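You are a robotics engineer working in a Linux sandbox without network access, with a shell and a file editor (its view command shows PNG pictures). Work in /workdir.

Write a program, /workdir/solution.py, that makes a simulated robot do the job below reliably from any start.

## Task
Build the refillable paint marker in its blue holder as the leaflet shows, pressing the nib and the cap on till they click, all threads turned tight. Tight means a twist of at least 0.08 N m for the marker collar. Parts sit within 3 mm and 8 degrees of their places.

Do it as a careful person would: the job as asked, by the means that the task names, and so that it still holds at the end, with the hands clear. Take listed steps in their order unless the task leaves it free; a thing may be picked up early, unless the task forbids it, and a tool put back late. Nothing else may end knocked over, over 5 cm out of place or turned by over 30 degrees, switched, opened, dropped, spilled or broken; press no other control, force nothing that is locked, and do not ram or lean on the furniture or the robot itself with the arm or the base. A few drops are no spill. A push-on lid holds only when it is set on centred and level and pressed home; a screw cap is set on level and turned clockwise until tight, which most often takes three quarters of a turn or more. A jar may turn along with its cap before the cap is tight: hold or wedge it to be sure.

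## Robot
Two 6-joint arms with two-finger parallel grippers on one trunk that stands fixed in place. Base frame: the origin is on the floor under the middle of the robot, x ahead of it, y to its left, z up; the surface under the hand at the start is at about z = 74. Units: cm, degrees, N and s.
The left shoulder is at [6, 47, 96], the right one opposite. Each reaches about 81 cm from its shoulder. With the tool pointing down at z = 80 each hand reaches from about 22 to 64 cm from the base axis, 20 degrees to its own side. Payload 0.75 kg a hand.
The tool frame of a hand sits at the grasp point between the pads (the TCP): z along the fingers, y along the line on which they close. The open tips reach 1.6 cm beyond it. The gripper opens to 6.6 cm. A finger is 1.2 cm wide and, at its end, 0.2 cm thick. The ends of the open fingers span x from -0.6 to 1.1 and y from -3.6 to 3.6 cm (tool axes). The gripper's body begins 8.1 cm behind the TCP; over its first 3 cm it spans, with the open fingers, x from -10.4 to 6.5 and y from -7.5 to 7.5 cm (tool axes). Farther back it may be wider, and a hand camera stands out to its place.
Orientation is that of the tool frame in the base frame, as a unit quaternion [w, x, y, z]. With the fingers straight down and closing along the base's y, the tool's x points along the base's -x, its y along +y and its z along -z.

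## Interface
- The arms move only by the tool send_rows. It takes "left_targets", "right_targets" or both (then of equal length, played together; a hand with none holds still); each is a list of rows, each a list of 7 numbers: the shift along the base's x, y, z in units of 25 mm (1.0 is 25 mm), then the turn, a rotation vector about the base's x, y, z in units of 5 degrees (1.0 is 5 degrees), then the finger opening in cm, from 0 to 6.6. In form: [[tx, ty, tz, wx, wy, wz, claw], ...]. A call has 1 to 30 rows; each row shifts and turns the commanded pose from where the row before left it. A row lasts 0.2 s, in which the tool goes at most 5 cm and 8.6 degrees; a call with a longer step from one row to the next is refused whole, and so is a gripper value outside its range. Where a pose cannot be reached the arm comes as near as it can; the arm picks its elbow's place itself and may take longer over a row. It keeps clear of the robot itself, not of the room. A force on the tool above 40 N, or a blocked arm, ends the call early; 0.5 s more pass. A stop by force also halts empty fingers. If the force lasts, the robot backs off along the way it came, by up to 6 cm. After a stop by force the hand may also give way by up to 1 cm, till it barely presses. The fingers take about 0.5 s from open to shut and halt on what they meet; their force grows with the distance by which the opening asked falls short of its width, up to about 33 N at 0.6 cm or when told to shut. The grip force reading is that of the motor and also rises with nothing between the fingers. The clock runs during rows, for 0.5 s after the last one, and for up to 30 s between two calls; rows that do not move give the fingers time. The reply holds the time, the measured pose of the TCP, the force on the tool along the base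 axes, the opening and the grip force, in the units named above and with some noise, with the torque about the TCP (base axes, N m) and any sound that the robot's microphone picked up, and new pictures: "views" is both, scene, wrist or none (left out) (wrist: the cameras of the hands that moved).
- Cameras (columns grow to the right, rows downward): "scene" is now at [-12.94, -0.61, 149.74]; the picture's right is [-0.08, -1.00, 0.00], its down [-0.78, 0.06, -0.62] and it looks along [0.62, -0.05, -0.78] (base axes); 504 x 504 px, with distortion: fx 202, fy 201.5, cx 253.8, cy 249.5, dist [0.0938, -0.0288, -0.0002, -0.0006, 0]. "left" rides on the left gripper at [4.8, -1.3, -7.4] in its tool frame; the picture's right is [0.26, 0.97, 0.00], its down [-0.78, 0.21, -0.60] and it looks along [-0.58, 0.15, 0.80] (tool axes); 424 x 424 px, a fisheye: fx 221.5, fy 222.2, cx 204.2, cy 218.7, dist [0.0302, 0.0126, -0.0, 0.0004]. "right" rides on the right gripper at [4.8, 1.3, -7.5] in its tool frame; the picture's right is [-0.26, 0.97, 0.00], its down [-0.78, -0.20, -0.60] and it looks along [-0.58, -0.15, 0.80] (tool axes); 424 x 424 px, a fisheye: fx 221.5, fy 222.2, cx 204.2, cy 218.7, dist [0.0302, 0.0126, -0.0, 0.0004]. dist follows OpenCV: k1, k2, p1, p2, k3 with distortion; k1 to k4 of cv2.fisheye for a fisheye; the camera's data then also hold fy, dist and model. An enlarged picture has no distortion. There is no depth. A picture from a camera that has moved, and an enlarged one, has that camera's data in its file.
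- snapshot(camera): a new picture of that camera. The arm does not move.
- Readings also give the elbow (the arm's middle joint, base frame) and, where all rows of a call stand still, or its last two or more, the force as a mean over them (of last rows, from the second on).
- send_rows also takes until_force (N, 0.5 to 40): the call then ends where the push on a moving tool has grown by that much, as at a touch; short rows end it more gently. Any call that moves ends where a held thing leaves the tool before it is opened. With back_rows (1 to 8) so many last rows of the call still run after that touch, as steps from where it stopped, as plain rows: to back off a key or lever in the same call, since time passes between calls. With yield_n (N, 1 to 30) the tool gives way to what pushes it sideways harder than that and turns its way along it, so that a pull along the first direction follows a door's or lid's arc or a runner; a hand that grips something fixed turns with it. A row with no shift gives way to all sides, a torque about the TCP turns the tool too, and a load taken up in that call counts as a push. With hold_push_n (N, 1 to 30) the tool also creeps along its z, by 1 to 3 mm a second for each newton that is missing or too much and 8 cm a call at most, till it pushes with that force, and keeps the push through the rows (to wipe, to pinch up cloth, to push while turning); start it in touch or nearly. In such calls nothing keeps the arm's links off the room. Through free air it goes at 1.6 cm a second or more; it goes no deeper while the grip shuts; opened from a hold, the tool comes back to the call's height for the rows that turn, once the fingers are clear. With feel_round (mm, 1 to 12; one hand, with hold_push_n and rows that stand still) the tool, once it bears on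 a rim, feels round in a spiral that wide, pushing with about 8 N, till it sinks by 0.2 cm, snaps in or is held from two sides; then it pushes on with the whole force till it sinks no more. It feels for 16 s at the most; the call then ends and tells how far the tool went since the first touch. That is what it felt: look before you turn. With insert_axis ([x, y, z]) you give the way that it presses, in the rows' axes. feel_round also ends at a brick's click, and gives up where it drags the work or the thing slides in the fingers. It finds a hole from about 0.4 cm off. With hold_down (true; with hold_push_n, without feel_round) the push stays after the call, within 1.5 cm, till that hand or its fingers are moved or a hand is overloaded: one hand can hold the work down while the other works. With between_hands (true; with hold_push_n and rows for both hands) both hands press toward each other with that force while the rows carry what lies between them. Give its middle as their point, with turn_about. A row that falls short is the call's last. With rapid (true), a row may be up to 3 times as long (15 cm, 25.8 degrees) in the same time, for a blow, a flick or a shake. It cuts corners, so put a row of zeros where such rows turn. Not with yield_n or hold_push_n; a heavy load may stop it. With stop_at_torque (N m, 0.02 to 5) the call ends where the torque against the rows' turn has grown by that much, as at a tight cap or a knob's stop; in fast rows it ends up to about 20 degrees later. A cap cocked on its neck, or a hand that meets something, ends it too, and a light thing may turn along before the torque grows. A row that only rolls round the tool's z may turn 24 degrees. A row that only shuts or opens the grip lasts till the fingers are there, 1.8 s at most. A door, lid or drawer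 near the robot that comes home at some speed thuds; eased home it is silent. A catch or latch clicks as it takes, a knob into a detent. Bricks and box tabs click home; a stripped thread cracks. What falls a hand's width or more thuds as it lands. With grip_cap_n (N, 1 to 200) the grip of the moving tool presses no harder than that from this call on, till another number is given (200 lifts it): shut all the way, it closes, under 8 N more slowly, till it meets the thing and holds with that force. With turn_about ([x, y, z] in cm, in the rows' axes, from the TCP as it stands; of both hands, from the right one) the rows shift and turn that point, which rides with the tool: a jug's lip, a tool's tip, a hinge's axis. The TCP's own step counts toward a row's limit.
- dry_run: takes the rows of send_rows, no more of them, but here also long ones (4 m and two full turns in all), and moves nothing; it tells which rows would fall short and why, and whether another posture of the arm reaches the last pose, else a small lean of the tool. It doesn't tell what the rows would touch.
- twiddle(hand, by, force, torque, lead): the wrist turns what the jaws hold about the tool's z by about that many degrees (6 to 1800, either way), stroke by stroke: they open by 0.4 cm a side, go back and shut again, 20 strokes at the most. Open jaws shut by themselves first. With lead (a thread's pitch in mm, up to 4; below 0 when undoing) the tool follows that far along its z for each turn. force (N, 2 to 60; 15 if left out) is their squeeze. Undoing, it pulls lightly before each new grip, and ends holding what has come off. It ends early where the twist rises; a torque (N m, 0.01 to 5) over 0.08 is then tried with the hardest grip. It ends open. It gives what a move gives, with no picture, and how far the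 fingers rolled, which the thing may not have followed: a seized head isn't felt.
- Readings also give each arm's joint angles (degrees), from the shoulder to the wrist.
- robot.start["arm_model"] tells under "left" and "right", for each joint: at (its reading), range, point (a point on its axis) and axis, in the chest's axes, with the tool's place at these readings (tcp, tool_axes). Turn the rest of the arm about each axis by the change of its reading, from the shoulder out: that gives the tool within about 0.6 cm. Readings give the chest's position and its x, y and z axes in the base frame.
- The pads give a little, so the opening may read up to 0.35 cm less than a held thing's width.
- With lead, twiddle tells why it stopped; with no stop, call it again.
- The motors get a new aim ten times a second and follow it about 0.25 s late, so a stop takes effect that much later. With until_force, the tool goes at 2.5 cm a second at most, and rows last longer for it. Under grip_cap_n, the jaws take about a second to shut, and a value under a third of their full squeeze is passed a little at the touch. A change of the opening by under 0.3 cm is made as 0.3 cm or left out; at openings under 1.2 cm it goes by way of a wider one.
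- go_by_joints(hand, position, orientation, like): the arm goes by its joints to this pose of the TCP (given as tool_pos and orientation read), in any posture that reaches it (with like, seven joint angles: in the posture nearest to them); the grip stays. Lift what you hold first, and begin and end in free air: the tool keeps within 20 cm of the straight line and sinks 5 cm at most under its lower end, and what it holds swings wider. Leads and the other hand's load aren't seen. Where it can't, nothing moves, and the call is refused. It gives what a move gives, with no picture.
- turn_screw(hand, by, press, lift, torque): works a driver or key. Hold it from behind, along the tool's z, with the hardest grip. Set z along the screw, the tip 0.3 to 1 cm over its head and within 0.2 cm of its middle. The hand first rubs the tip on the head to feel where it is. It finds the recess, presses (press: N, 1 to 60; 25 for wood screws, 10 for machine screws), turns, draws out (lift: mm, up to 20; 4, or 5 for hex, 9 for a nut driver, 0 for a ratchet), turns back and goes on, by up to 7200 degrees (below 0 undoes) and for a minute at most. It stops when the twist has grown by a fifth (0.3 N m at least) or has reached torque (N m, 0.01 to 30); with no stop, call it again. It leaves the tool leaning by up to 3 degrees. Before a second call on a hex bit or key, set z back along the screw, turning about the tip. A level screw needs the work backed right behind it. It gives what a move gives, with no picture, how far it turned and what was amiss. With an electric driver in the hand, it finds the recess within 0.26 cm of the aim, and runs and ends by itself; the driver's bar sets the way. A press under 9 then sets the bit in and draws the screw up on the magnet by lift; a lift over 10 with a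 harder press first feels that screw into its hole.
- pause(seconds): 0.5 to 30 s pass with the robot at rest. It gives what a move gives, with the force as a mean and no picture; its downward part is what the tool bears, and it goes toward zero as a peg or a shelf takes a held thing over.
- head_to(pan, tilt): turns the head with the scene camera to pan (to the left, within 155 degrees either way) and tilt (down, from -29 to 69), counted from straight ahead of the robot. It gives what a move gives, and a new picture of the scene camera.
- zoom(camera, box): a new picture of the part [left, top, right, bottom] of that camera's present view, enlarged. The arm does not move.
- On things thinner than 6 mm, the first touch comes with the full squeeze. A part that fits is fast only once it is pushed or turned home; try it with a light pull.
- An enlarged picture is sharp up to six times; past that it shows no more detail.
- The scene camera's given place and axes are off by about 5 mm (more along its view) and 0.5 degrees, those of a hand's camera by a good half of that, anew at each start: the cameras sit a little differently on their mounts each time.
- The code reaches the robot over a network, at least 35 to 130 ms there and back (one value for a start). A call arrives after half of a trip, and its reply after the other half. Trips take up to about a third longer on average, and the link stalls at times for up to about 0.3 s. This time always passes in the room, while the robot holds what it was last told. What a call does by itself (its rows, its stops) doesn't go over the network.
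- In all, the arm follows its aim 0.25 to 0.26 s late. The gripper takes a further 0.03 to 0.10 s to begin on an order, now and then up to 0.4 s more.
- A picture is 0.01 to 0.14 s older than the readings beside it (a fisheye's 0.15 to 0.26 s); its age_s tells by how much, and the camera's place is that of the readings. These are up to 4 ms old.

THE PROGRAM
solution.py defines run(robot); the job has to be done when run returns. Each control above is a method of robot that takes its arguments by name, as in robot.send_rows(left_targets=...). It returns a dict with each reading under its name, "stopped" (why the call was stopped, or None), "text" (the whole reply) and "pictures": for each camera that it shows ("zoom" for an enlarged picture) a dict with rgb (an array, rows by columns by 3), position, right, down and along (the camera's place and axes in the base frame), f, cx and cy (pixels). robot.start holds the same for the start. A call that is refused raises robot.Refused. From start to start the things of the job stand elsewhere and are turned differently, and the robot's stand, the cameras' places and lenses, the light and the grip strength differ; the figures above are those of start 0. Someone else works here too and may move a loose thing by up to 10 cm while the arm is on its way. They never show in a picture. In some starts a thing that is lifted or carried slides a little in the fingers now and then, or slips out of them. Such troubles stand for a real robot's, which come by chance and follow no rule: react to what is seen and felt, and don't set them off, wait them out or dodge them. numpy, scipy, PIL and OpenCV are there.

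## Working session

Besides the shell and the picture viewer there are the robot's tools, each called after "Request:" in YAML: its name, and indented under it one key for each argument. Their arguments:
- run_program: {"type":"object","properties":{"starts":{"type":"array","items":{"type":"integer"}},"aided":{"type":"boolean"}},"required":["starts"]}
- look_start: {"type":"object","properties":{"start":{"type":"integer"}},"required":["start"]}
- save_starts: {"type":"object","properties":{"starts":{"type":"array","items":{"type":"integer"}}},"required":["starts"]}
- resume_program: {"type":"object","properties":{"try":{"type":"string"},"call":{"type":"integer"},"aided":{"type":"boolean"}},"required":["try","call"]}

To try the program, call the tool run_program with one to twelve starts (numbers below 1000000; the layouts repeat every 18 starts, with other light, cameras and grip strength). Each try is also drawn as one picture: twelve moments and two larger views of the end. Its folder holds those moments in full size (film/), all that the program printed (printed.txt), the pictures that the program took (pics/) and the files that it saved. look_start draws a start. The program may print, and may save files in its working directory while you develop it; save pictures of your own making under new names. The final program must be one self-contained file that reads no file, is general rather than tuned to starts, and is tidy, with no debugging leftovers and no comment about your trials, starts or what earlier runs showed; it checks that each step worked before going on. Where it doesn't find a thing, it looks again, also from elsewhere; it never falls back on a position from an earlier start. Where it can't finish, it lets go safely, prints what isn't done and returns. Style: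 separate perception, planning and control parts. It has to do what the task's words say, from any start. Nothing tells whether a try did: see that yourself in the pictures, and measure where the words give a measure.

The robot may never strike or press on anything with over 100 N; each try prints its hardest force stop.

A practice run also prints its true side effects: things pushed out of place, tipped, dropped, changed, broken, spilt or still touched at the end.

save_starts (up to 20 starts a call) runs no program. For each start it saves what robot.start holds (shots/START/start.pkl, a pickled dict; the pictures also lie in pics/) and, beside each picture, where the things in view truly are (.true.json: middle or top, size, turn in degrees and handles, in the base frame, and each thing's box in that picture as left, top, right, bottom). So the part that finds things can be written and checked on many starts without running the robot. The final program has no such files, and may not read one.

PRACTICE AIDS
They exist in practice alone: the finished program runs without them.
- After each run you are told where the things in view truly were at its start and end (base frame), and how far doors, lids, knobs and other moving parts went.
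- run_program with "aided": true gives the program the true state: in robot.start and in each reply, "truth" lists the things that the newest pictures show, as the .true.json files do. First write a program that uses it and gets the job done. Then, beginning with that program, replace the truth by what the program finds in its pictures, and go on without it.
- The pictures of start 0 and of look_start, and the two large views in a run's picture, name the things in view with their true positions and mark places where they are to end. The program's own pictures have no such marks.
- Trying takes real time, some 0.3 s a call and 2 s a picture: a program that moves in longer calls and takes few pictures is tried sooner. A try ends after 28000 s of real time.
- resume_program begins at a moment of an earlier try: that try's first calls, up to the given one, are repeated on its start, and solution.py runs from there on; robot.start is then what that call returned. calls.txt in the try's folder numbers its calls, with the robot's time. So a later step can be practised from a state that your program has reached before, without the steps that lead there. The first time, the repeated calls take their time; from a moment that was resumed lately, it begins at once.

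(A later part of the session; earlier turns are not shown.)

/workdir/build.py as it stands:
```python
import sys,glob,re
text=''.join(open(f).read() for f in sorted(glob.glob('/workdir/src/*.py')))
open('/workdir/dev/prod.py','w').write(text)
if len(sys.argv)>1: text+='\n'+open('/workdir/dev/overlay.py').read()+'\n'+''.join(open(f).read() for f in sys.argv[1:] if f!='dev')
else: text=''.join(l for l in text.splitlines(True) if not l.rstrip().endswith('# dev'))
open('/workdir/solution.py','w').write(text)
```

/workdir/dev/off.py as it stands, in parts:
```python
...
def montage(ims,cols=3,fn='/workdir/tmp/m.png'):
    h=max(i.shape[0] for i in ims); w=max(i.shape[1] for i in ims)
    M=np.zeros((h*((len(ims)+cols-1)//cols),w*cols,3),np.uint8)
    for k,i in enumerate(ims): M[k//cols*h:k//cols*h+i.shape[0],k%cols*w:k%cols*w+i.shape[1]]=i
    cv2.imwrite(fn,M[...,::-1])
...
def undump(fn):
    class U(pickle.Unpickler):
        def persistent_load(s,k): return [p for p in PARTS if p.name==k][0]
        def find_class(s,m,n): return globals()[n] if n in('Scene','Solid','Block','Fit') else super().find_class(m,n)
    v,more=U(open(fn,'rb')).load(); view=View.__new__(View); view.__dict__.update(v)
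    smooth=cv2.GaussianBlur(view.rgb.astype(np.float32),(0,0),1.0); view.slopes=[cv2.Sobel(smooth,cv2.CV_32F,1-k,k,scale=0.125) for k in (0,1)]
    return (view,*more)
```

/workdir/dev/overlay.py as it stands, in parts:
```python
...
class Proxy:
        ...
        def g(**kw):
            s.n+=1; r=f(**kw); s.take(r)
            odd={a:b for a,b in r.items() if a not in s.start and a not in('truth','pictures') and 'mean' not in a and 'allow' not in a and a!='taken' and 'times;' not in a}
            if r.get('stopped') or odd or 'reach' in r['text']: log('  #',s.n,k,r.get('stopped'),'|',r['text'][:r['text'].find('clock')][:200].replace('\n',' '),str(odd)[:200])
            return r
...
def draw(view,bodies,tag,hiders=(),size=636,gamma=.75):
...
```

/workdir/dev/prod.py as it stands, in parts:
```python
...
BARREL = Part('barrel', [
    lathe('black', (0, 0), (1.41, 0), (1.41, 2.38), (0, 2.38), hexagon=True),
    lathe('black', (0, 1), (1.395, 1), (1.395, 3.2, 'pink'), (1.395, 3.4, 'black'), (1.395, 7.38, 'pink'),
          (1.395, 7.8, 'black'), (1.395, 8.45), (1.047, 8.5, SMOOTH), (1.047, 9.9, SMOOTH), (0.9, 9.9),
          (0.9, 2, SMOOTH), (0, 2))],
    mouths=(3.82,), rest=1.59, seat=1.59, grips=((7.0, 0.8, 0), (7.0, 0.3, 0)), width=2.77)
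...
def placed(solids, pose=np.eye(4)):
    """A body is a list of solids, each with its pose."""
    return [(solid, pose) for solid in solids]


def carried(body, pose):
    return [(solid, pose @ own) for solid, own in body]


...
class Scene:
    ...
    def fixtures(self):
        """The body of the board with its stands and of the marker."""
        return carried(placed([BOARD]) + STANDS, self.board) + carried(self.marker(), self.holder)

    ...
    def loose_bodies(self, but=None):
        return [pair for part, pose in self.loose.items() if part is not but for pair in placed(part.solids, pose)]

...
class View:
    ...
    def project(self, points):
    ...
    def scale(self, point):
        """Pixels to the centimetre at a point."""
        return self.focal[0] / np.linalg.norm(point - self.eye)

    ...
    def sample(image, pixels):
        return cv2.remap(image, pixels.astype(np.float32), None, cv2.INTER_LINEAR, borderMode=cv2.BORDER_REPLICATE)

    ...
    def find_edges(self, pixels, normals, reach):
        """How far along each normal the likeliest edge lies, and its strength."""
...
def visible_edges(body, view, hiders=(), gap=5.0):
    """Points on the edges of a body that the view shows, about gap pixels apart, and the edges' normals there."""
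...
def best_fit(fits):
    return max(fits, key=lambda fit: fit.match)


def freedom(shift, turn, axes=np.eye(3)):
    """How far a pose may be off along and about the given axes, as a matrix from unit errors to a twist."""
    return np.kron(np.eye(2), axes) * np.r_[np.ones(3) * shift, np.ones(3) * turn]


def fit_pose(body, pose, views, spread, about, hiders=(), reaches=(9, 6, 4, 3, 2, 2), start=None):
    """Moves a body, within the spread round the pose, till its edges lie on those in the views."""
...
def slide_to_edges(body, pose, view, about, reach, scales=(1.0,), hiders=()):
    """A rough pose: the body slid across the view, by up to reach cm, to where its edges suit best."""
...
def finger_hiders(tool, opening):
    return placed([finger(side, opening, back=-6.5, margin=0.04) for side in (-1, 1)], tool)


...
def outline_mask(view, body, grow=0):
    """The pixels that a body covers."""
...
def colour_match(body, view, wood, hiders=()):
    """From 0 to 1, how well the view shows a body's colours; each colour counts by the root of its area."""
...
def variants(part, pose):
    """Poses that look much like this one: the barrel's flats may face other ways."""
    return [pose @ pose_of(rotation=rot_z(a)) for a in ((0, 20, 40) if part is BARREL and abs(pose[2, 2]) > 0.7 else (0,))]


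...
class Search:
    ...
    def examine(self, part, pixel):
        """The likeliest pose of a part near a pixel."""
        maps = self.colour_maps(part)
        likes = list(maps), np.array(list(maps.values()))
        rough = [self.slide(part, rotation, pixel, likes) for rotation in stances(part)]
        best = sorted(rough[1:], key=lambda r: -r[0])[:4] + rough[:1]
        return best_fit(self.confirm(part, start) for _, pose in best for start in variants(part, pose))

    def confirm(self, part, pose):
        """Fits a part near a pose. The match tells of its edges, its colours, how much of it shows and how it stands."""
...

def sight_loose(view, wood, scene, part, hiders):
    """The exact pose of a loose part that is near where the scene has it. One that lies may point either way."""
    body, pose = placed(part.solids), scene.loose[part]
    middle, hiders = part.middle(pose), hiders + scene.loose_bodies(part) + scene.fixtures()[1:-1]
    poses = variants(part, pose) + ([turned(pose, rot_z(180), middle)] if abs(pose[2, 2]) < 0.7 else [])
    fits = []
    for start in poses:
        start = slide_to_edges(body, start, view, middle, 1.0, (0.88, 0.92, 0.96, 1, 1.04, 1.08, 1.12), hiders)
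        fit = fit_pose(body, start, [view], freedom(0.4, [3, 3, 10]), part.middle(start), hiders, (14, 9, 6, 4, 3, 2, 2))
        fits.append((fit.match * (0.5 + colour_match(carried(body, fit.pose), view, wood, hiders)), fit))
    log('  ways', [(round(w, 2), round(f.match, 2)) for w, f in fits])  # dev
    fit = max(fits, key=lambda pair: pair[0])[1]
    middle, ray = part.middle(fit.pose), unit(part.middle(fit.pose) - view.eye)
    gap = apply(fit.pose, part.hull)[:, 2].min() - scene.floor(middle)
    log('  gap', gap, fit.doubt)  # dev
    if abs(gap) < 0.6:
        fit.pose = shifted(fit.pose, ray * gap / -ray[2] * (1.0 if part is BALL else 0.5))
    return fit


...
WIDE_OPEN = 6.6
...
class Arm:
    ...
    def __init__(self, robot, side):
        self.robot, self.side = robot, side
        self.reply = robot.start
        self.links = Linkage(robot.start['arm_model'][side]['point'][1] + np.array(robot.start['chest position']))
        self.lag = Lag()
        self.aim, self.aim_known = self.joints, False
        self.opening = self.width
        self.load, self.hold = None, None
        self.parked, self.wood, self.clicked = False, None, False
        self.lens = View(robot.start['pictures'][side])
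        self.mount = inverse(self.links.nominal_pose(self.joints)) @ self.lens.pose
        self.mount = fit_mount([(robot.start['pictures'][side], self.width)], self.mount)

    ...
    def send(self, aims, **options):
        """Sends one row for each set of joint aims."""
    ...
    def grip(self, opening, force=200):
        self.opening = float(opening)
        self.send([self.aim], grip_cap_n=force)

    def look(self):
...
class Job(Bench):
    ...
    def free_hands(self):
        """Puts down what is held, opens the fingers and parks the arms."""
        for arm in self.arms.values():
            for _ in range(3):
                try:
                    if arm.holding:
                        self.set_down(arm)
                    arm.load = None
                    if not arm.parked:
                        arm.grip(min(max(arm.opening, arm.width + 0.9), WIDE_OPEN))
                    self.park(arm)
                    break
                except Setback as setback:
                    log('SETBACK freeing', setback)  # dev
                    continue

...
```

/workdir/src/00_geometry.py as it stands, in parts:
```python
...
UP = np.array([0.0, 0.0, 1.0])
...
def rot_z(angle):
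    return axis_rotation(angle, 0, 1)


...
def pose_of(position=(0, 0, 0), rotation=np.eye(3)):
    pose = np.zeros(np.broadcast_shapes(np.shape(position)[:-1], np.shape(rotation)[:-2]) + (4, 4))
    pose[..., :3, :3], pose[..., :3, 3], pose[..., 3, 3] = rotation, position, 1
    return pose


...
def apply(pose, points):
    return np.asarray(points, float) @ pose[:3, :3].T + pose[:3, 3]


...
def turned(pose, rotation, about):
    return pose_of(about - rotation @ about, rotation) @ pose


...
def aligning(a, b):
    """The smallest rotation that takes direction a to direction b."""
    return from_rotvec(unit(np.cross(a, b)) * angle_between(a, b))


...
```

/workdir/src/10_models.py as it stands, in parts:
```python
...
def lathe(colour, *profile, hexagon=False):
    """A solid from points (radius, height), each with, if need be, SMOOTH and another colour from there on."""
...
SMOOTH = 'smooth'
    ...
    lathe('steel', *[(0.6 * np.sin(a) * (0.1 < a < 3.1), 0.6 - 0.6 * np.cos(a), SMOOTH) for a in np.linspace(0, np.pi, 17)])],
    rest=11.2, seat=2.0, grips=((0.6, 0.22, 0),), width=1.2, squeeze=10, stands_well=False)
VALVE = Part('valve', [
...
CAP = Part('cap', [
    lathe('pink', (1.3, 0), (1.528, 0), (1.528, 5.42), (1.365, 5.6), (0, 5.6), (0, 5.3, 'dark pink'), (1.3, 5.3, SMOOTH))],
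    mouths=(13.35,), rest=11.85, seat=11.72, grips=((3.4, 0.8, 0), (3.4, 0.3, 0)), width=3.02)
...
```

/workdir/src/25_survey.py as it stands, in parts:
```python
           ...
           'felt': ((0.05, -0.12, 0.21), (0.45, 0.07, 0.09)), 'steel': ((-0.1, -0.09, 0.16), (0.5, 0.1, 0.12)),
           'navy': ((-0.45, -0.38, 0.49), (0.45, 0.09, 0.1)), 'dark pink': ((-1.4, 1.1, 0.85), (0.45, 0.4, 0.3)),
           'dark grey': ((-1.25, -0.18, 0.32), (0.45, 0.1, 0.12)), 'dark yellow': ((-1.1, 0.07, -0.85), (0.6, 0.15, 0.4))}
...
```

View /workdir/tmp/m.png

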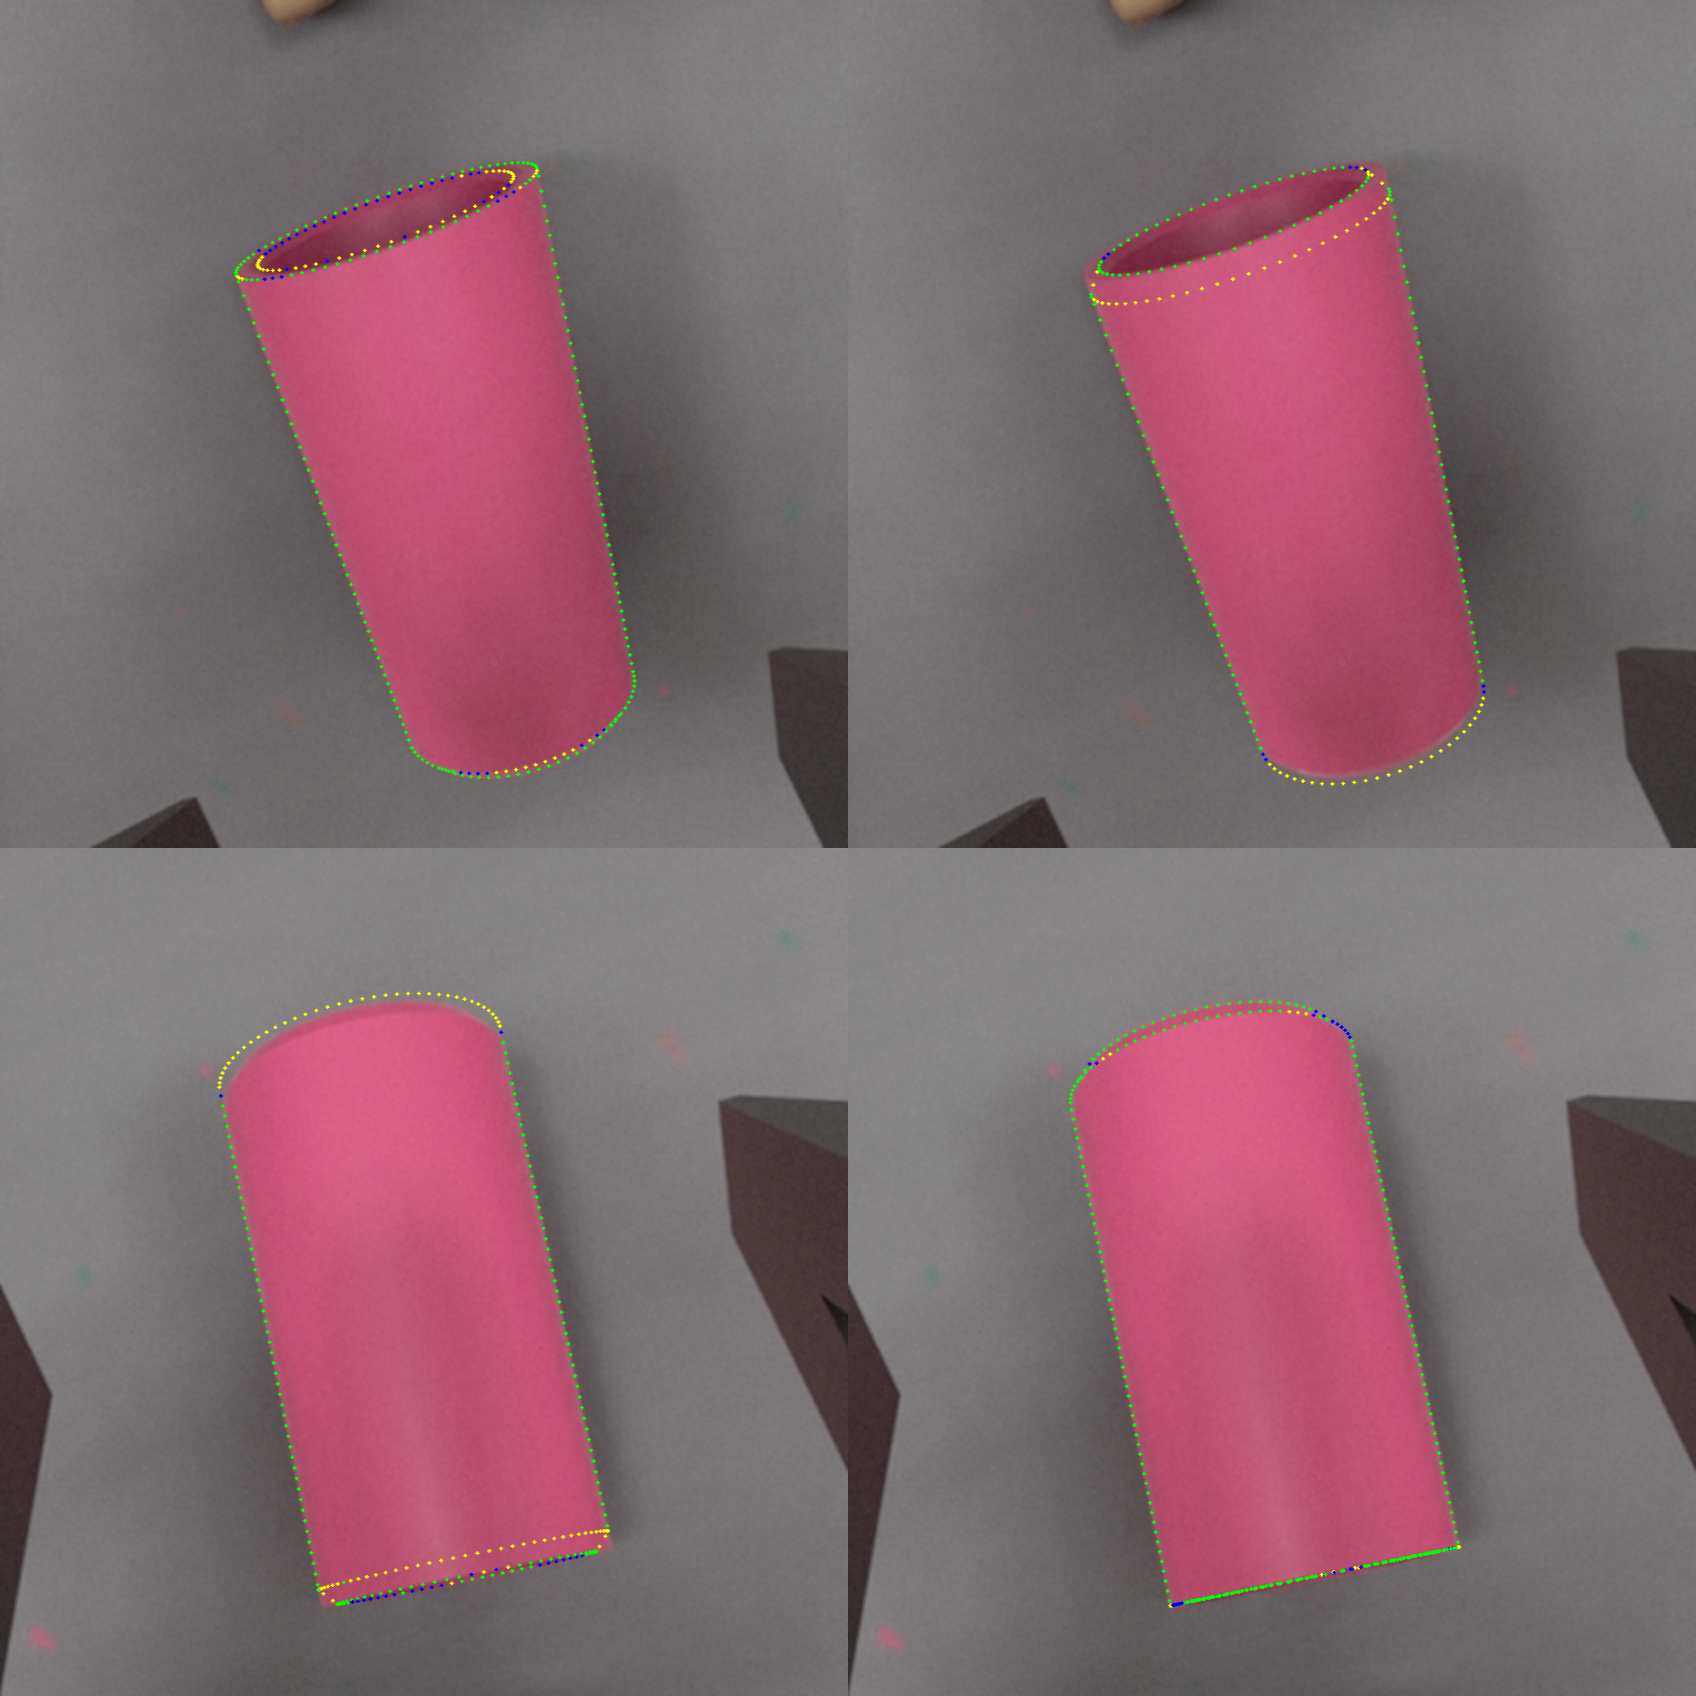

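```bash
cd /workdir && python3 - <<'EOF'
import re
def sub(fn,a,b,n=1):
    s=open(fn).read(); assert s.count(a)>=1,(fn,a); open(fn,'w').write(s.replace(a,b) if n==0 else s.replace(a,b,n))
sub('src/10_models.py',"lathe('pink', (1.3, 0), (1.528, 0), (1.528, 5.42), (1.365, 5.6), (0, 5.6), (0, 5.3, 'dark pink'), (1.3, 5.3, SMOOTH))",
 "lathe('pink', (1.36, 0), (1.528, 0), (1.528, 5.42), (1.365, 5.6), (0, 5.6), (0, 5.3, 'dark pink'),\n          (1.36, 5.3, SMOOTH))")
sub('src/25_survey.py',"'dark pink': ((-1.4, 1.1, 0.85), (0.45, 0.4, 0.3))","'dark pink': ((-1.15, 1.0, 0.8), (0.5, 0.4, 0.3))")
sub('src/10_models.py',"grips=((0.6, 0.22, 0),), width=1.2","grips=((0.6, 0.12, 0),), width=1.2")
EOF
python3 build.py dev; export OMP_NUM_THREADS=1; python3 tmp/cap.py | grep -A2 _cap | cut -c1-60 | paste - - - | head -24; cat tmp/i.py; cat tmp/f.py
```

```text
023_start2/v058_loose_cap.pkl facing -0.17	   az   -27 m 0.97 ll -0.09 pink:2231 L0.90 (-0.35,0.83,0.73	   az   153 m 0.78 ll -0.23 pink:2070 L0.87 (-0.35,0.83,0.73
023_start2/v060_loose_cap.pkl facing 0.3	   az   -60 m 0.78 ll -0.18 pink:2162 L0.83 (-0.38,0.87,0.74	   az   120 m 0.55 ll -0.29 dark pink:130 L0.08 (-0.62,0.50,
026_start11/v063_loose_cap.pkl facing 0.19	   az   -91 m 0.86 ll -0.13 pink:2212 L0.86 (-0.50,0.84,0.73	   az    89 m 0.76 ll -0.15 pink:2419 L0.86 (-0.49,0.84,0.72
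--	026_start9/v051_loose_cap.pkl facing -0.36	   az    -7 m 0.70 ll -0.11 dark pink:134 L0.60 (-0.73,0.85,
   az   173 m 0.66 ll -0.17 pink:1427 L0.88 (-0.43,0.86,0.73	026_start9/v052_loose_cap.pkl facing 0.23	   az   173 m 0.59 ll -0.14 pink:2200 L0.90 (-0.33,0.86,0.73
   az    -7 m 0.87 ll -0.06 pink:2489 L0.92 (-0.33,0.86,0.73	026_start9/v053_loose_cap.pkl facing -0.35	   az    -7 m 0.69 ll -0.09 dark pink:141 L0.66 (-0.79,0.89,
   az   173 m 0.64 ll -0.15 pink:1346 L0.90 (-0.37,0.86,0.73	026_start9/v054_loose_cap.pkl facing 0.2	   az   173 m 0.56 ll -0.08 pink:2205 L0.91 (-0.29,0.85,0.73
   az    -7 m 0.94 ll -0.06 pink:2521 L0.92 (-0.30,0.86,0.73	026_start9/v055_loose_cap.pkl facing -0.37	   az    -7 m 0.70 ll -0.10 dark pink:162 L0.63 (-0.75,0.86,
   az   173 m 0.65 ll -0.15 pink:1424 L0.90 (-0.39,0.86,0.72	026_start9/v056_loose_cap.pkl facing 0.21	   az   173 m 0.54 ll -0.08 pink:2202 L0.91 (-0.29,0.86,0.73
   az    -7 m 0.96 ll -0.06 pink:2490 L0.92 (-0.29,0.86,0.73	026_start9/v057_loose_cap.pkl facing -0.35	   az    -7 m 0.69 ll -0.09 dark pink:137 L0.62 (-0.73,0.87,
   az   173 m 0.65 ll -0.14 pink:1349 L0.90 (-0.36,0.86,0.73	026_start9/v059_loose_cap.pkl facing 0.21	   az   173 m 0.60 ll -0.13 pink:2186 L0.90 (-0.30,0.86,0.73
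   az    -7 m 0.94 ll -0.07 pink:2483 L0.92 (-0.30,0.86,0.73	026_start9/v060_loose_cap.pkl facing -0.35	   az    -7 m 0.70 ll -0.11 dark pink:124 L0.62 (-0.75,0.87,
   az   173 m 0.64 ll -0.16 pink:1373 L0.88 (-0.43,0.86,0.73	026_start9/v061_loose_cap.pkl facing 0.21	   az   173 m 0.66 ll -0.14 pink:2199 L0.90 (-0.36,0.86,0.73
   az    -7 m 0.94 ll -0.07 pink:2474 L0.92 (-0.36,0.86,0.73	026_start9/v062_loose_cap.pkl facing -0.37	   az    -7 m 0.70 ll -0.10 dark pink:167 L0.62 (-0.73,0.86,
   az   173 m 0.64 ll -0.15 pink:1402 L0.90 (-0.37,0.86,0.72	026_start9/v063_loose_cap.pkl facing 0.2	   az   173 m 0.67 ll -0.13 pink:2271 L0.90 (-0.29,0.85,0.73
   az    -7 m 0.95 ll -0.06 pink:2519 L0.92 (-0.28,0.85,0.73	026_start9/v064_loose_cap.pkl facing -0.37	   az    -7 m 0.71 ll -0.10 dark pink:161 L0.59 (-0.70,0.86,
   az   173 m 0.65 ll -0.14 pink:1418 L0.90 (-0.37,0.86,0.72	026_start9/v065_loose_cap.pkl facing 0.2	   az   173 m 0.67 ll -0.14 pink:2268 L0.90 (-0.30,0.86,0.73
   az    -7 m 0.96 ll -0.06 pink:2527 L0.92 (-0.30,0.86,0.73	026_start9/v067_loose_cap.pkl facing -0.38	   az    -7 m 0.70 ll -0.10 dark pink:155 L0.57 (-0.68,0.86,
   az   173 m 0.66 ll -0.14 pink:1467 L0.90 (-0.37,0.85,0.72	026_start9/v068_loose_cap.pkl facing 0.23	   az   173 m 0.65 ll -0.16 pink:2182 L0.89 (-0.30,0.86,0.73
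   az    -7 m 0.86 ll -0.07 pink:2414 L0.92 (-0.30,0.86,0.73	026_start9/v069_loose_cap.pkl facing -0.34	   az    -7 m 0.70 ll -0.10 dark pink:127 L0.68 (-0.80,0.88,
   az   173 m 0.64 ll -0.16 pink:1308 L0.89 (-0.42,0.86,0.73	026_start9/v071_loose_cap.pkl facing 0.33	   az   -60 m 0.85 ll -0.15 pink:2074 L0.85 (-0.43,0.87,0.72
   az   120 m 0.59 ll -0.27 dark pink:174 L0.13 (-0.77,0.55,		
exec(open('/workdir/dev/off.py').read())
for fn in sorted(glob.glob('/workdir/runs/*/v*bore.pkl')):
    view,holder,wood=undump(fn)
    c=view.project(apply(holder,UP*11.5)); r=0.6*view.scale(apply(holder,UP*11.5)); g=cv2.GaussianBlur(view.rgb,(0,0),1.5).min(axis=2)
    x,y=c.astype(int); r=int(r); sub=g[y-r:y+r,x-r:x+r]; print(fn,c,r,sub.max(),np.percentile(sub,[5,50,90]),np.exp(wood)-6,view.eye-holder[:3,3])
exec(open('/workdir/dev/off.py').read())
B={b[0]:b[1:] for b in pickle.load(open('boards.pkl','rb'))}
P=pickle.load(open('poses.pkl','rb'))
LK={'left':Linkage([6,47,95.98]),'right':Linkage([6,-47,95.98])}
st=pickle.load(open('/workdir/shots/0/start.pkl','rb')); LK={s:Linkage(st['arm_model'][s]['point'][1]+np.array(st['chest position'])) for s in LK}; print(LK['left'].shoulder)
only=[int(a) for a in sys.argv[1:]]
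for n,(H,fix,L) in B.items():
    if only and n not in only: continue
    S=Scene(H,H,L); t0=time.time()
    for p in PARTS:
        if (n,p.name) in P: S.loose[p]=P[n,p.name]
    S.loose[BALL]=H@raised(STANDS[-1][1],1.0); line=f'{n:2d}'; fee={'left':0,'right':0}
    for p in PARTS:
        if p not in S.loose: S.fitted[p]=p.seat; continue
        line+=f' | {p.name[:4]}'
        for k in range(4):
            leg=plan_leg(S,LK,p,fee)
            if leg is None: line+=' NONE'; break
            lean=angle_between(-leg.tool[:3,2],S.loose[p][:3,2]); line+=f' {leg.side[0]}{lean:.0f}/{leg.cost:.1f}'
            hold=inverse(leg.tool)@S.loose[p]
            if leg.goal is None:
                if plan_seating(S,LK[leg.side],p,hold) is None: line+='!'
                break
            g=plan_setting_down(S,LK[leg.side],p,hold,leg.goal); line+='>'+('U' if g[2,2]>.7 else 'L'); S.loose[p]=g
        del S.loose[p]; S.fitted[p]=p.seat
        if p in (COLLAR,NIB,CAP):
            c=plan_clasp(S,LK,p,fee,(4,6,9,12) if p is COLLAR else (0,))
            line+=' [none]' if c is None else f' [{c[0][0]}{angle_between(-c[1][:3,2],UP):.0f} {c[2]:.0f}]'
    print(line,round(time.time()-t0),flush=True)
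```

```bash
cd /workdir
cat > tmp/sub.py <<'EOF'
def sub(fn,a,b,n=1):
    fn='/workdir/src/'+fn if not fn.startswith('/') else fn
    import glob; fn=glob.glob(fn+'*')[0]
    s=open(fn).read(); assert s.count(a)>=1,(fn,a); open(fn,'w').write(s.replace(a,b) if n==0 else s.replace(a,b,n))
EOF
python3 - <<'EOF'
exec(open('/workdir/tmp/sub.py').read())
# G
sub('40',"        self.opening = self.width\n","        self.opening = min(self.width, WIDE_OPEN)\n")
sub('40','''        self.opening = float(opening)
        self.send([self.aim], grip_cap_n=force)
''','''        """Opens or shuts the fingers. The robot stops once if something that they held comes loose meanwhile."""
        self.opening = float(min(opening, WIDE_OPEN))
        try:
            self.send([self.aim], grip_cap_n=force)
        except Setback:
            self.send([self.aim], grip_cap_n=force)
''')
sub('50',"arm.grip(min(max(arm.opening, arm.width + 0.9), WIDE_OPEN))","arm.grip(max(arm.opening, arm.width + 0.9))")
# variants
sub('25','''    return [pose @ pose_of(rotation=rot_z(a)) for a in ((0, 20, 40) if part is BARREL and abs(pose[2, 2]) > 0.7 else (0,))]''',
'''    return [pose @ pose_of(rotation=rot_z(a)) for a in ((0, 20, -20) if part is BARREL else (0,))]''')
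sub('25','''        best = sorted(rough[1:], key=lambda r: -r[0])[:4] + rough[:1]
        return best_fit(self.confirm(part, start) for _, pose in best for start in variants(part, pose))''',
'''        others = [pose for _, pose in sorted(rough[1:], key=lambda r: -r[0])[:4]]
        return best_fit(self.confirm(part, pose) for pose in others + variants(part, rough[0][1]))''')
sub('27','''def sight_loose(view, wood, scene, part, hiders):
    """The exact pose of a loose part that is near where the scene has it. One that lies may point either way."""
    body, pose = placed(part.solids), scene.loose[part]
    middle, hiders = part.middle(pose), hiders + scene.loose_bodies(part) + scene.fixtures()[1:-1]
    poses = variants(part, pose) + ([turned(pose, rot_z(180), middle)] if abs(pose[2, 2]) < 0.7 else [])
    fits = []
    for start in poses:
        start = slide_to_edges(body, start, view, middle, 1.0, (0.88, 0.92, 0.96, 1, 1.04, 1.08, 1.12), hiders)
        fit = fit_pose(body, start, [view], freedom(0.4, [3, 3, 10]), part.middle(start), hiders, (14, 9, 6, 4, 3, 2, 2))
        fits.append((fit.match * (0.5 + colour_match(carried(body, fit.pose), view, wood, hiders)), fit))
''','''def outline_match(body, view, hiders):
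    """The share of a body's outline along which the view shows an edge."""
    points, normals = visible_edges(body, view, hiders)
    pixels, inside = view.project(points), outline_mask(view, body).astype(np.float32)
    outer = view.sample(inside, pixels[:, None] + normals[:, None] * np.array([[-2.5], [2.5]])).min(axis=1) < 0.5
    offsets, strengths = view.find_edges(pixels, normals, 2)
    return float(np.sum(outer & (np.abs(offsets) < 1.5) & (strengths > 1.3)) / (outer.sum() + 1))


def sight_loose(view, wood, scene, part, hiders):
    """The exact pose of a loose part that is near where the scene has it. One that lies may point either way."""
    body, pose = placed(part.solids), scene.loose[part]
    middle, hiders = part.middle(pose), hiders + scene.loose_bodies(part) + scene.fixtures()[1:-1]
    if abs(pose[2, 2]) > 0.97:
        ways, spread = [turned(pose, aligning(pose[:3, 2], UP * pose[2, 2]), middle)], freedom(0.4, [1, 1, 10])
    else:
        ways, spread = [pose, turned(pose, rot_z(180), middle)], freedom(0.4, [4, 4, 10])
    fits = []
    for way, start in ((way, start) for way in ways for start in variants(part, way)):
        start = slide_to_edges(body, start, view, middle, 1.0, (0.88, 0.92, 0.96, 1, 1.04, 1.08, 1.12), hiders)
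        fit = fit_pose(body, start, [view], spread, part.middle(start), hiders, (14, 9, 6, 4, 3, 2, 2))
        seen = carried(body, fit.pose)
        fits.append((fit.match + outline_match(seen, view, hiders) + 0.3 * colour_match(seen, view, wood, hiders)
                     + 0.05 * (way is ways[0]), fit))
''')
EOF
python3 build.py dev; cat > tmp/lo.py <<'EOF'
exec(open('/workdir/dev/off.py').read())
import multiprocessing as mp
def one(fn):
    global log
    view,wood,scene,part,tool,width=undump(fn); out=[]
    log=lambda *a: out.append(' '.join(str(x) for x in a))
    fit=sight_loose(view,wood,scene,part,finger_hiders(tool,width))
    return f'{fn[14:]} {fit.match:.2f} {fit.pose[:3,2]} was {scene.loose[part][:3,2]} {out[0]}'
fns=sorted(f for a in sys.argv[1:] for f in glob.glob(f'/workdir/runs/{a}'))
with mp.Pool(8) as p:
    for r in p.imap(one,fns): print(r)
EOF
nproc; export OMP_NUM_THREADS=1; python3 tmp/lo.py '02[36]_*/v*loose_*.pkl' | grep -v "start9/v0[56][3-9]" | cut -c1-220
```

```text
2
023_start0/v002_loose_barrel.pkl 0.70 [-0.  0.  1.] was [0. 0. 1.]   ways [(1.8, 0.71), (1.81, 0.7), (1.48, 0.55)]
023_start0/v007_loose_ball.pkl 0.74 [-0. -0.  1.] was [0. 0. 1.]   ways [(1.79, 0.74)]
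023_start0/v011_loose_valve.pkl 0.91 [-0.  0.  1.] was [-0.01 -0.01  1.  ]   ways [(2.06, 0.91)]
023_start0/v016_loose_foam_ring.pkl 0.95 [-0.01  0.    1.  ] was [ 0.02 -0.    1.  ]   ways [(2.17, 0.95)]
023_start0/v024_loose_collar.pkl 0.74 [-0.   -0.01  1.  ] was [ 0. -0.  1.]   ways [(1.79, 0.74)]
023_start0/v041_loose_nib.pkl 0.94 [0.01 0.01 1.  ] was [0.01 0.   1.  ]   ways [(2.25, 0.94)]
023_start0/v048_loose_cap.pkl 0.79 [-0.  0.  1.] was [-0.  0.  1.]   ways [(2.05, 0.79)]
023_start2/v002_loose_barrel.pkl 0.04 [-0.    1.   -0.04] was [-0.04  1.   -0.05]   ways [(0.18, 0.04), (0.11, 0.02), (0.14, 0.03), (0.11, 0.03), (0.18, 0.05), (0.11, 0.05)]
023_start2/v004_loose_barrel.pkl 0.58 [-1.    0.   -0.04] was [-1.    0.01 -0.01]   ways [(1.65, 0.58), (1.41, 0.55), (1.34, 0.55), (0.96, 0.37), (1.06, 0.41), (1.03, 0.39)]
023_start2/v009_loose_ball.pkl 0.99 [-0.  0.  1.] was [0. 0. 1.]   ways [(2.17, 0.99)]
023_start2/v013_loose_valve.pkl 0.95 [-0.  0.  1.] was [-0.02 -0.    1.  ]   ways [(2.19, 0.95)]
023_start2/v018_loose_foam_ring.pkl 0.94 [-0.  0.  1.] was [0.01 0.   1.  ]   ways [(2.14, 0.94)]
023_start2/v026_loose_foam_ring.pkl 0.96 [-0.  0.  1.] was [0. 0. 1.]   ways [(2.18, 0.96)]
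023_start2/v031_loose_collar.pkl 0.54 [ 0.99  0.1  -0.06] was [ 1.    0.1  -0.01]   ways [(1.43, 0.54), (0.86, 0.3)]
023_start2/v033_loose_collar.pkl 0.77 [ 0.86  0.48 -0.14] was [0.87 0.5  0.  ]   ways [(1.75, 0.77), (1.0, 0.43)]
023_start2/v034_loose_collar.pkl 0.78 [ 0.86  0.48 -0.14] was [ 0.86  0.48 -0.14]   ways [(1.84, 0.78), (0.82, 0.33)]
023_start2/v051_loose_nib.pkl 0.88 [0. 0. 1.] was [-0.    0.01  1.  ]   ways [(2.04, 0.88)]
023_start2/v058_loose_cap.pkl 0.97 [ 0.89 -0.45  0.02] was [ 0.89 -0.45 -0.01]   ways [(2.27, 0.97), (1.79, 0.78)]
023_start2/v060_loose_cap.pkl 0.77 [ 0.5  -0.87  0.01] was [ 0.5  -0.87 -0.  ]   ways [(2.02, 0.77), (1.36, 0.55)]
023_start3/v002_loose_barrel.pkl 0.77 [-0.  0.  1.] was [ 0. -0.  1.]   ways [(1.85, 0.76), (1.86, 0.77), (1.85, 0.76)]
023_start3/v009_loose_ball.pkl 0.81 [-0. -0.  1.] was [0. 0. 1.]   ways [(1.85, 0.81)]
023_start3/v013_loose_valve.pkl 0.82 [-0.    0.01  1.  ] was [-0.01  0.    1.  ]   ways [(1.83, 0.82)]
023_start3/v020_loose_foam_ring.pkl 0.96 [-0.01  0.    1.  ] was [0.02 0.01 1.  ]   ways [(2.16, 0.96)]
023_start3/v025_loose_collar.pkl 0.80 [ 0. -0.  1.] was [0.01 0.   1.  ]   ways [(1.95, 0.8)]
023_start3/v045_loose_nib.pkl 1.00 [-0.01  0.    1.  ] was [0.01 0.   1.  ]   ways [(2.28, 1.0)]
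023_start3/v052_loose_cap.pkl 0.88 [-0.01  0.    1.  ] was [-0.  0.  1.]   ways [(2.19, 0.88)]
026_start1/v002_loose_barrel.pkl 0.63 [0. 0. 1.] was [ 0. -0.  1.]   ways [(1.68, 0.63), (1.68, 0.62), (1.68, 0.63)]
026_start1/v003_loose_barrel.pkl 0.66 [ 0. -0.  1.] was [ 0. -0.  1.]   ways [(1.82, 0.66), (1.81, 0.65), (1.81, 0.67)]
026_start1/v015_loose_barrel.pkl 0.66 [ 0. -0.  1.] was [0. 0. 1.]   ways [(1.72, 0.65), (1.72, 0.66), (1.72, 0.66)]
026_start1/v020_loose_ball.pkl 0.64 [ 0. -0.  1.] was [0. 0. 1.]   ways [(1.54, 0.64)]
026_start1/v022_loose_ball.pkl 0.62 [-0. -0.  1.] was [0. 0. 1.]   ways [(1.48, 0.62)]
026_start1/v026_loose_valve.pkl 0.96 [-0.  0.  1.] was [-0.01 -0.    1.  ]   ways [(2.14, 0.96)]
026_start1/v032_loose_foam_ring.pkl 0.93 [-0. -0.  1.] was [0.01 0.   1.  ]   ways [(2.18, 0.93)]
026_start1/v037_loose_collar.pkl 0.69 [-0.    0.01  1.  ] was [0.01 0.   1.  ]   ways [(1.7, 0.69)]
026_start1/v058_loose_nib.pkl 0.94 [ 0. -0.  1.] was [0.02 0.01 1.  ]   ways [(2.08, 0.94)]
026_start1/v065_loose_cap.pkl 0.84 [-0. -0.  1.] was [0.   0.01 1.  ]   ways [(2.1, 0.84)]
026_start11/v003_loose_barrel.pkl 0.69 [ 0.8  -0.6  -0.02] was [ 0.8  -0.6   0.01]   ways [(1.67, 0.69), (1.59, 0.57), (1.43, 0.57), (0.71, 0.23), (1.02, 0.35), (0.78, 0.25)]
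026_start11/v005_loose_barrel.pkl 0.68 [ 0.51 -0.86 -0.05] was [ 0.5  -0.86 -0.  ]   ways [(1.42, 0.54), (1.78, 0.67), (1.82, 0.68), (1.16, 0.44), (1.04, 0.4), (1.11, 0.42)]
026_start11/v017_loose_barrel.pkl 0.73 [-0.  0.  1.] was [-0.01  0.    1.  ]   ways [(1.77, 0.73), (1.77, 0.73), (1.47, 0.6)]
026_start11/v024_loose_ball.pkl 0.99 [0. 0. 1.] was [0. 0. 1.]   ways [(2.16, 0.99)]
026_start11/v029_loose_valve.pkl 0.92 [-0. -0.  1.] was [-0.02 -0.    1.  ]   ways [(2.23, 0.92)]
026_start11/v034_loose_foam_ring.pkl 0.94 [-0. -0.  1.] was [-0.01 -0.    1.  ]   ways [(2.15, 0.94)]
026_start11/v039_loose_collar.pkl 0.73 [-0.    0.01  1.  ] was [-0.01  0.    1.  ]   ways [(1.82, 0.73)]
026_start11/v056_loose_nib.pkl 0.88 [ 0.01 -0.01  1.  ] was [0.04 0.01 1.  ]   ways [(2.06, 0.88)]
026_start11/v063_loose_cap.pkl 0.86 [-0.01 -1.   -0.  ] was [-0.02 -1.    0.02]   ways [(2.13, 0.86), (1.77, 0.76)]
026_start4/v002_loose_barrel.pkl 0.69 [-0.  0.  1.] was [0.01 0.   1.  ]   ways [(1.79, 0.68), (1.8, 0.69), (1.8, 0.69)]
026_start4/v007_loose_ball.pkl 0.47 [-0.  0.  1.] was [0. 0. 1.]   ways [(1.17, 0.47)]
026_start4/v011_loose_valve.pkl 0.94 [-0.01  0.    1.  ] was [-0.02 -0.    1.  ]   ways [(2.14, 0.94)]
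026_start4/v016_loose_foam_ring.pkl 0.01 [ 0. -0.  1.] was [0.02 0.   1.  ]   ways [(0.07, 0.01)]
026_start4/v017_loose_foam_ring.pkl 0.97 [-0. -0.  1.] was [-0. -0.  1.]   ways [(2.21, 0.97)]
026_start4/v022_loose_collar.pkl 0.72 [-0.   -0.99 -0.13] was [-0.05 -1.   -0.04]   ways [(1.71, 0.72), (0.62, 0.34)]
026_start4/v023_loose_collar.pkl 0.77 [ 0.   -0.99 -0.14] was [-0.   -0.99 -0.13]   ways [(1.74, 0.77), (0.97, 0.31)]
026_start4/v043_loose_nib.pkl 0.92 [-0. -0.  1.] was [0.01 0.01 1.  ]   ways [(2.12, 0.92)]
026_start4/v050_loose_cap.pkl 0.84 [-0. -0.  1.] was [0.01 0.01 1.  ]   ways [(2.11, 0.84)]
026_start6/v002_loose_barrel.pkl 0.73 [-0.  0.  1.] was [0. 0. 1.]   ways [(1.77, 0.73), (1.75, 0.72), (1.78, 0.73)]
026_start6/v009_loose_ball.pkl 0.72 [-0.  0.  1.] was [0. 0. 1.]   ways [(1.7, 0.72)]
026_start6/v011_loose_ball.pkl 0.71 [0. 0. 1.] was [0. 0. 1.]   ways [(1.69, 0.71)]
026_start6/v015_loose_valve.pkl 0.91 [-0.  0.  1.] was [-0.02 -0.    1.  ]   ways [(2.09, 0.91)]
026_start6/v021_loose_foam_ring.pkl 0.84 [0.01 0.01 1.  ] was [0.04 0.01 1.  ]   ways [(2.06, 0.84)]
026_start9/v002_loose_barrel.pkl 0.74 [-0.  0.  1.] was [ 0. -0.  1.]   ways [(1.75, 0.73), (1.75, 0.74), (1.75, 0.73)]
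026_start9/v007_loose_ball.pkl 0.63 [ 0. -0.  1.] was [0. 0. 1.]   ways [(1.44, 0.63)]
026_start9/v012_loose_valve.pkl 0.75 [-0.19  0.97  0.13] was [-0.11  0.99  0.  ]   ways [(2.0, 0.75), (0.6, 0.29)]
026_start9/v017_loose_foam_ring.pkl 0.89 [-0.01  0.    1.  ] was [0.01 0.   1.  ]   ways [(2.03, 0.89)]
026_start9/v022_loose_collar.pkl 0.73 [-0.    0.01  1.  ] was [ 0. -0.  1.]   ways [(1.82, 0.73)]
026_start9/v044_loose_nib.pkl 0.82 [-0.  0.  1.] was [-0. -0.  1.]   ways [(1.91, 0.82)]
026_start9/v051_loose_cap.pkl 0.70 [ 0.99 -0.12  0.01] was [ 0.99 -0.13 -0.01]   ways [(1.88, 0.7), (1.64, 0.66)]
026_start9/v052_loose_cap.pkl 0.87 [ 0.99 -0.12  0.03] was [-0.99  0.12 -0.  ]   ways [(1.6, 0.59), (2.07, 0.87)]
026_start9/v060_loose_cap.pkl 0.68 [ 0.99 -0.12  0.03] was [ 0.99 -0.12 -0.  ]   ways [(1.92, 0.68), (1.62, 0.64)]
026_start9/v061_loose_cap.pkl 0.94 [ 0.99 -0.12  0.02] was [-0.99  0.12 -0.01]   ways [(1.75, 0.66), (2.18, 0.94)]
026_start9/v062_loose_cap.pkl 0.70 [ 0.99 -0.12  0.01] was [ 0.99 -0.12  0.02]   ways [(1.87, 0.7), (1.64, 0.64)]
026_start9/v071_loose_cap.pkl 0.85 [ 0.5  -0.87  0.01] was [ 0.5  -0.87 -0.01]   ways [(2.09, 0.85), (1.53, 0.6)]
```

```bash
cd /workdir && export OMP_NUM_THREADS=1; cat > tmp/ba.py <<'EOF'
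exec(open('/workdir/dev/off.py').read())
ims=[]
for fn in sorted(glob.glob('/workdir/runs/02[36]*/v*loose_ball.pkl')):
    view,wood,scene,part,tool,width=undump(fn)
    fit=sight_loose(view,wood,scene,part,finger_hiders(tool,width))
    im=draw(view,[placed(part.solids,fit.pose)],None,size=424)[92:332,92:332]; ims.append(cv2.resize(im,(300,300)))
for fn in sorted(glob.glob('/workdir/runs/*/v*bore.pkl')):
    view,holder,wood=undump(fn)
    im=draw(view,[],None,size=300,gamma=.5); cv2.putText(im,fn[14:25],(4,18),0,.6,(255,255,0),2); ims.append(im)
    c=view.project(apply(holder,UP*11.5)); s=view.scale(apply(holder,UP*11.5)); g=cv2.GaussianBlur(view.rgb,(0,0),1.5).min(axis=2)
    yy,xx=np.mgrid[:424,:424]; r=np.hypot(xx-c[0],yy-c[1])/s
    print(fn[14:], round(np.exp(wood.mean())), 'max',g[r<.5].max(),'rings',[int(np.mean(g[(r>a)&(r<a+.1)])) for a in np.arange(0,1.0,.1)], 'p90',np.percentile(g[r<.6],[50,75,90,97]), view.eye-holder[:3,3])
montage(ims,6)
EOF
python3 tmp/ba.py
```

```text
023_start0/v009_bore.pkl 137 max 176 rings [68, 16, 4, 3, 3, 5, 17, 28, 35, 41] p90 [ 3.  4. 11. 33.] [ 0.08 -0.08 23.45]
023_start2/v011_bore.pkl 146 max 211 rings [109, 25, 7, 4, 4, 8, 21, 38, 48, 51] p90 [ 5.    7.   20.   54.95] [ 0.    0.01 23.31]
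023_start3/v011_bore.pkl 151 max 204 rings [45, 28, 9, 5, 4, 15, 32, 41, 49, 51] p90 [ 5.  9. 31. 48.] [-0.01 -0.14 23.22]
025_start7/v001_bore.pkl 128 max 27 rings [12, 12, 12, 12, 11, 11, 9, 7, 4, 3] p90 [10. 15. 23. 26.] [ 0.03  0.03 23.28]
026_start1/v024_bore.pkl 144 max 126 rings [6, 14, 7, 2, 6, 12, 18, 23, 32, 39] p90 [ 3.   8.  27.  37.5] [ 0.02  0.15 23.29]
026_start11/v026_bore.pkl 124 max 20 rings [9, 7, 4, 3, 3, 6, 16, 26, 42, 45] p90 [ 4.  4.  7. 18.] [ 0.1   0.05 23.4 ]
026_start11/v027_bore.pkl 124 max 8 rings [5, 4, 4, 4, 3, 7, 32, 49, 52, 47] p90 [ 4.  5.  6. 25.] [ 0.03 -0.14 20.79]
026_start4/v009_bore.pkl 150 max 146 rings [4, 11, 12, 7, 13, 19, 23, 26, 25, 29] p90 [ 4. 18. 46. 51.] [-0.04  0.13 23.42]
026_start6/v013_bore.pkl 148 max 149 rings [22, 23, 6, 4, 10, 16, 20, 29, 39, 45] p90 [ 4. 12. 38. 45.] [-0.09  0.06 23.19]
026_start9/v010_bore.pkl 139 max 133 rings [50, 13, 3, 2, 2, 6, 14, 26, 35, 40] p90 [ 3.  5. 13. 27.] [ 0.06 -0.03 23.55]
```

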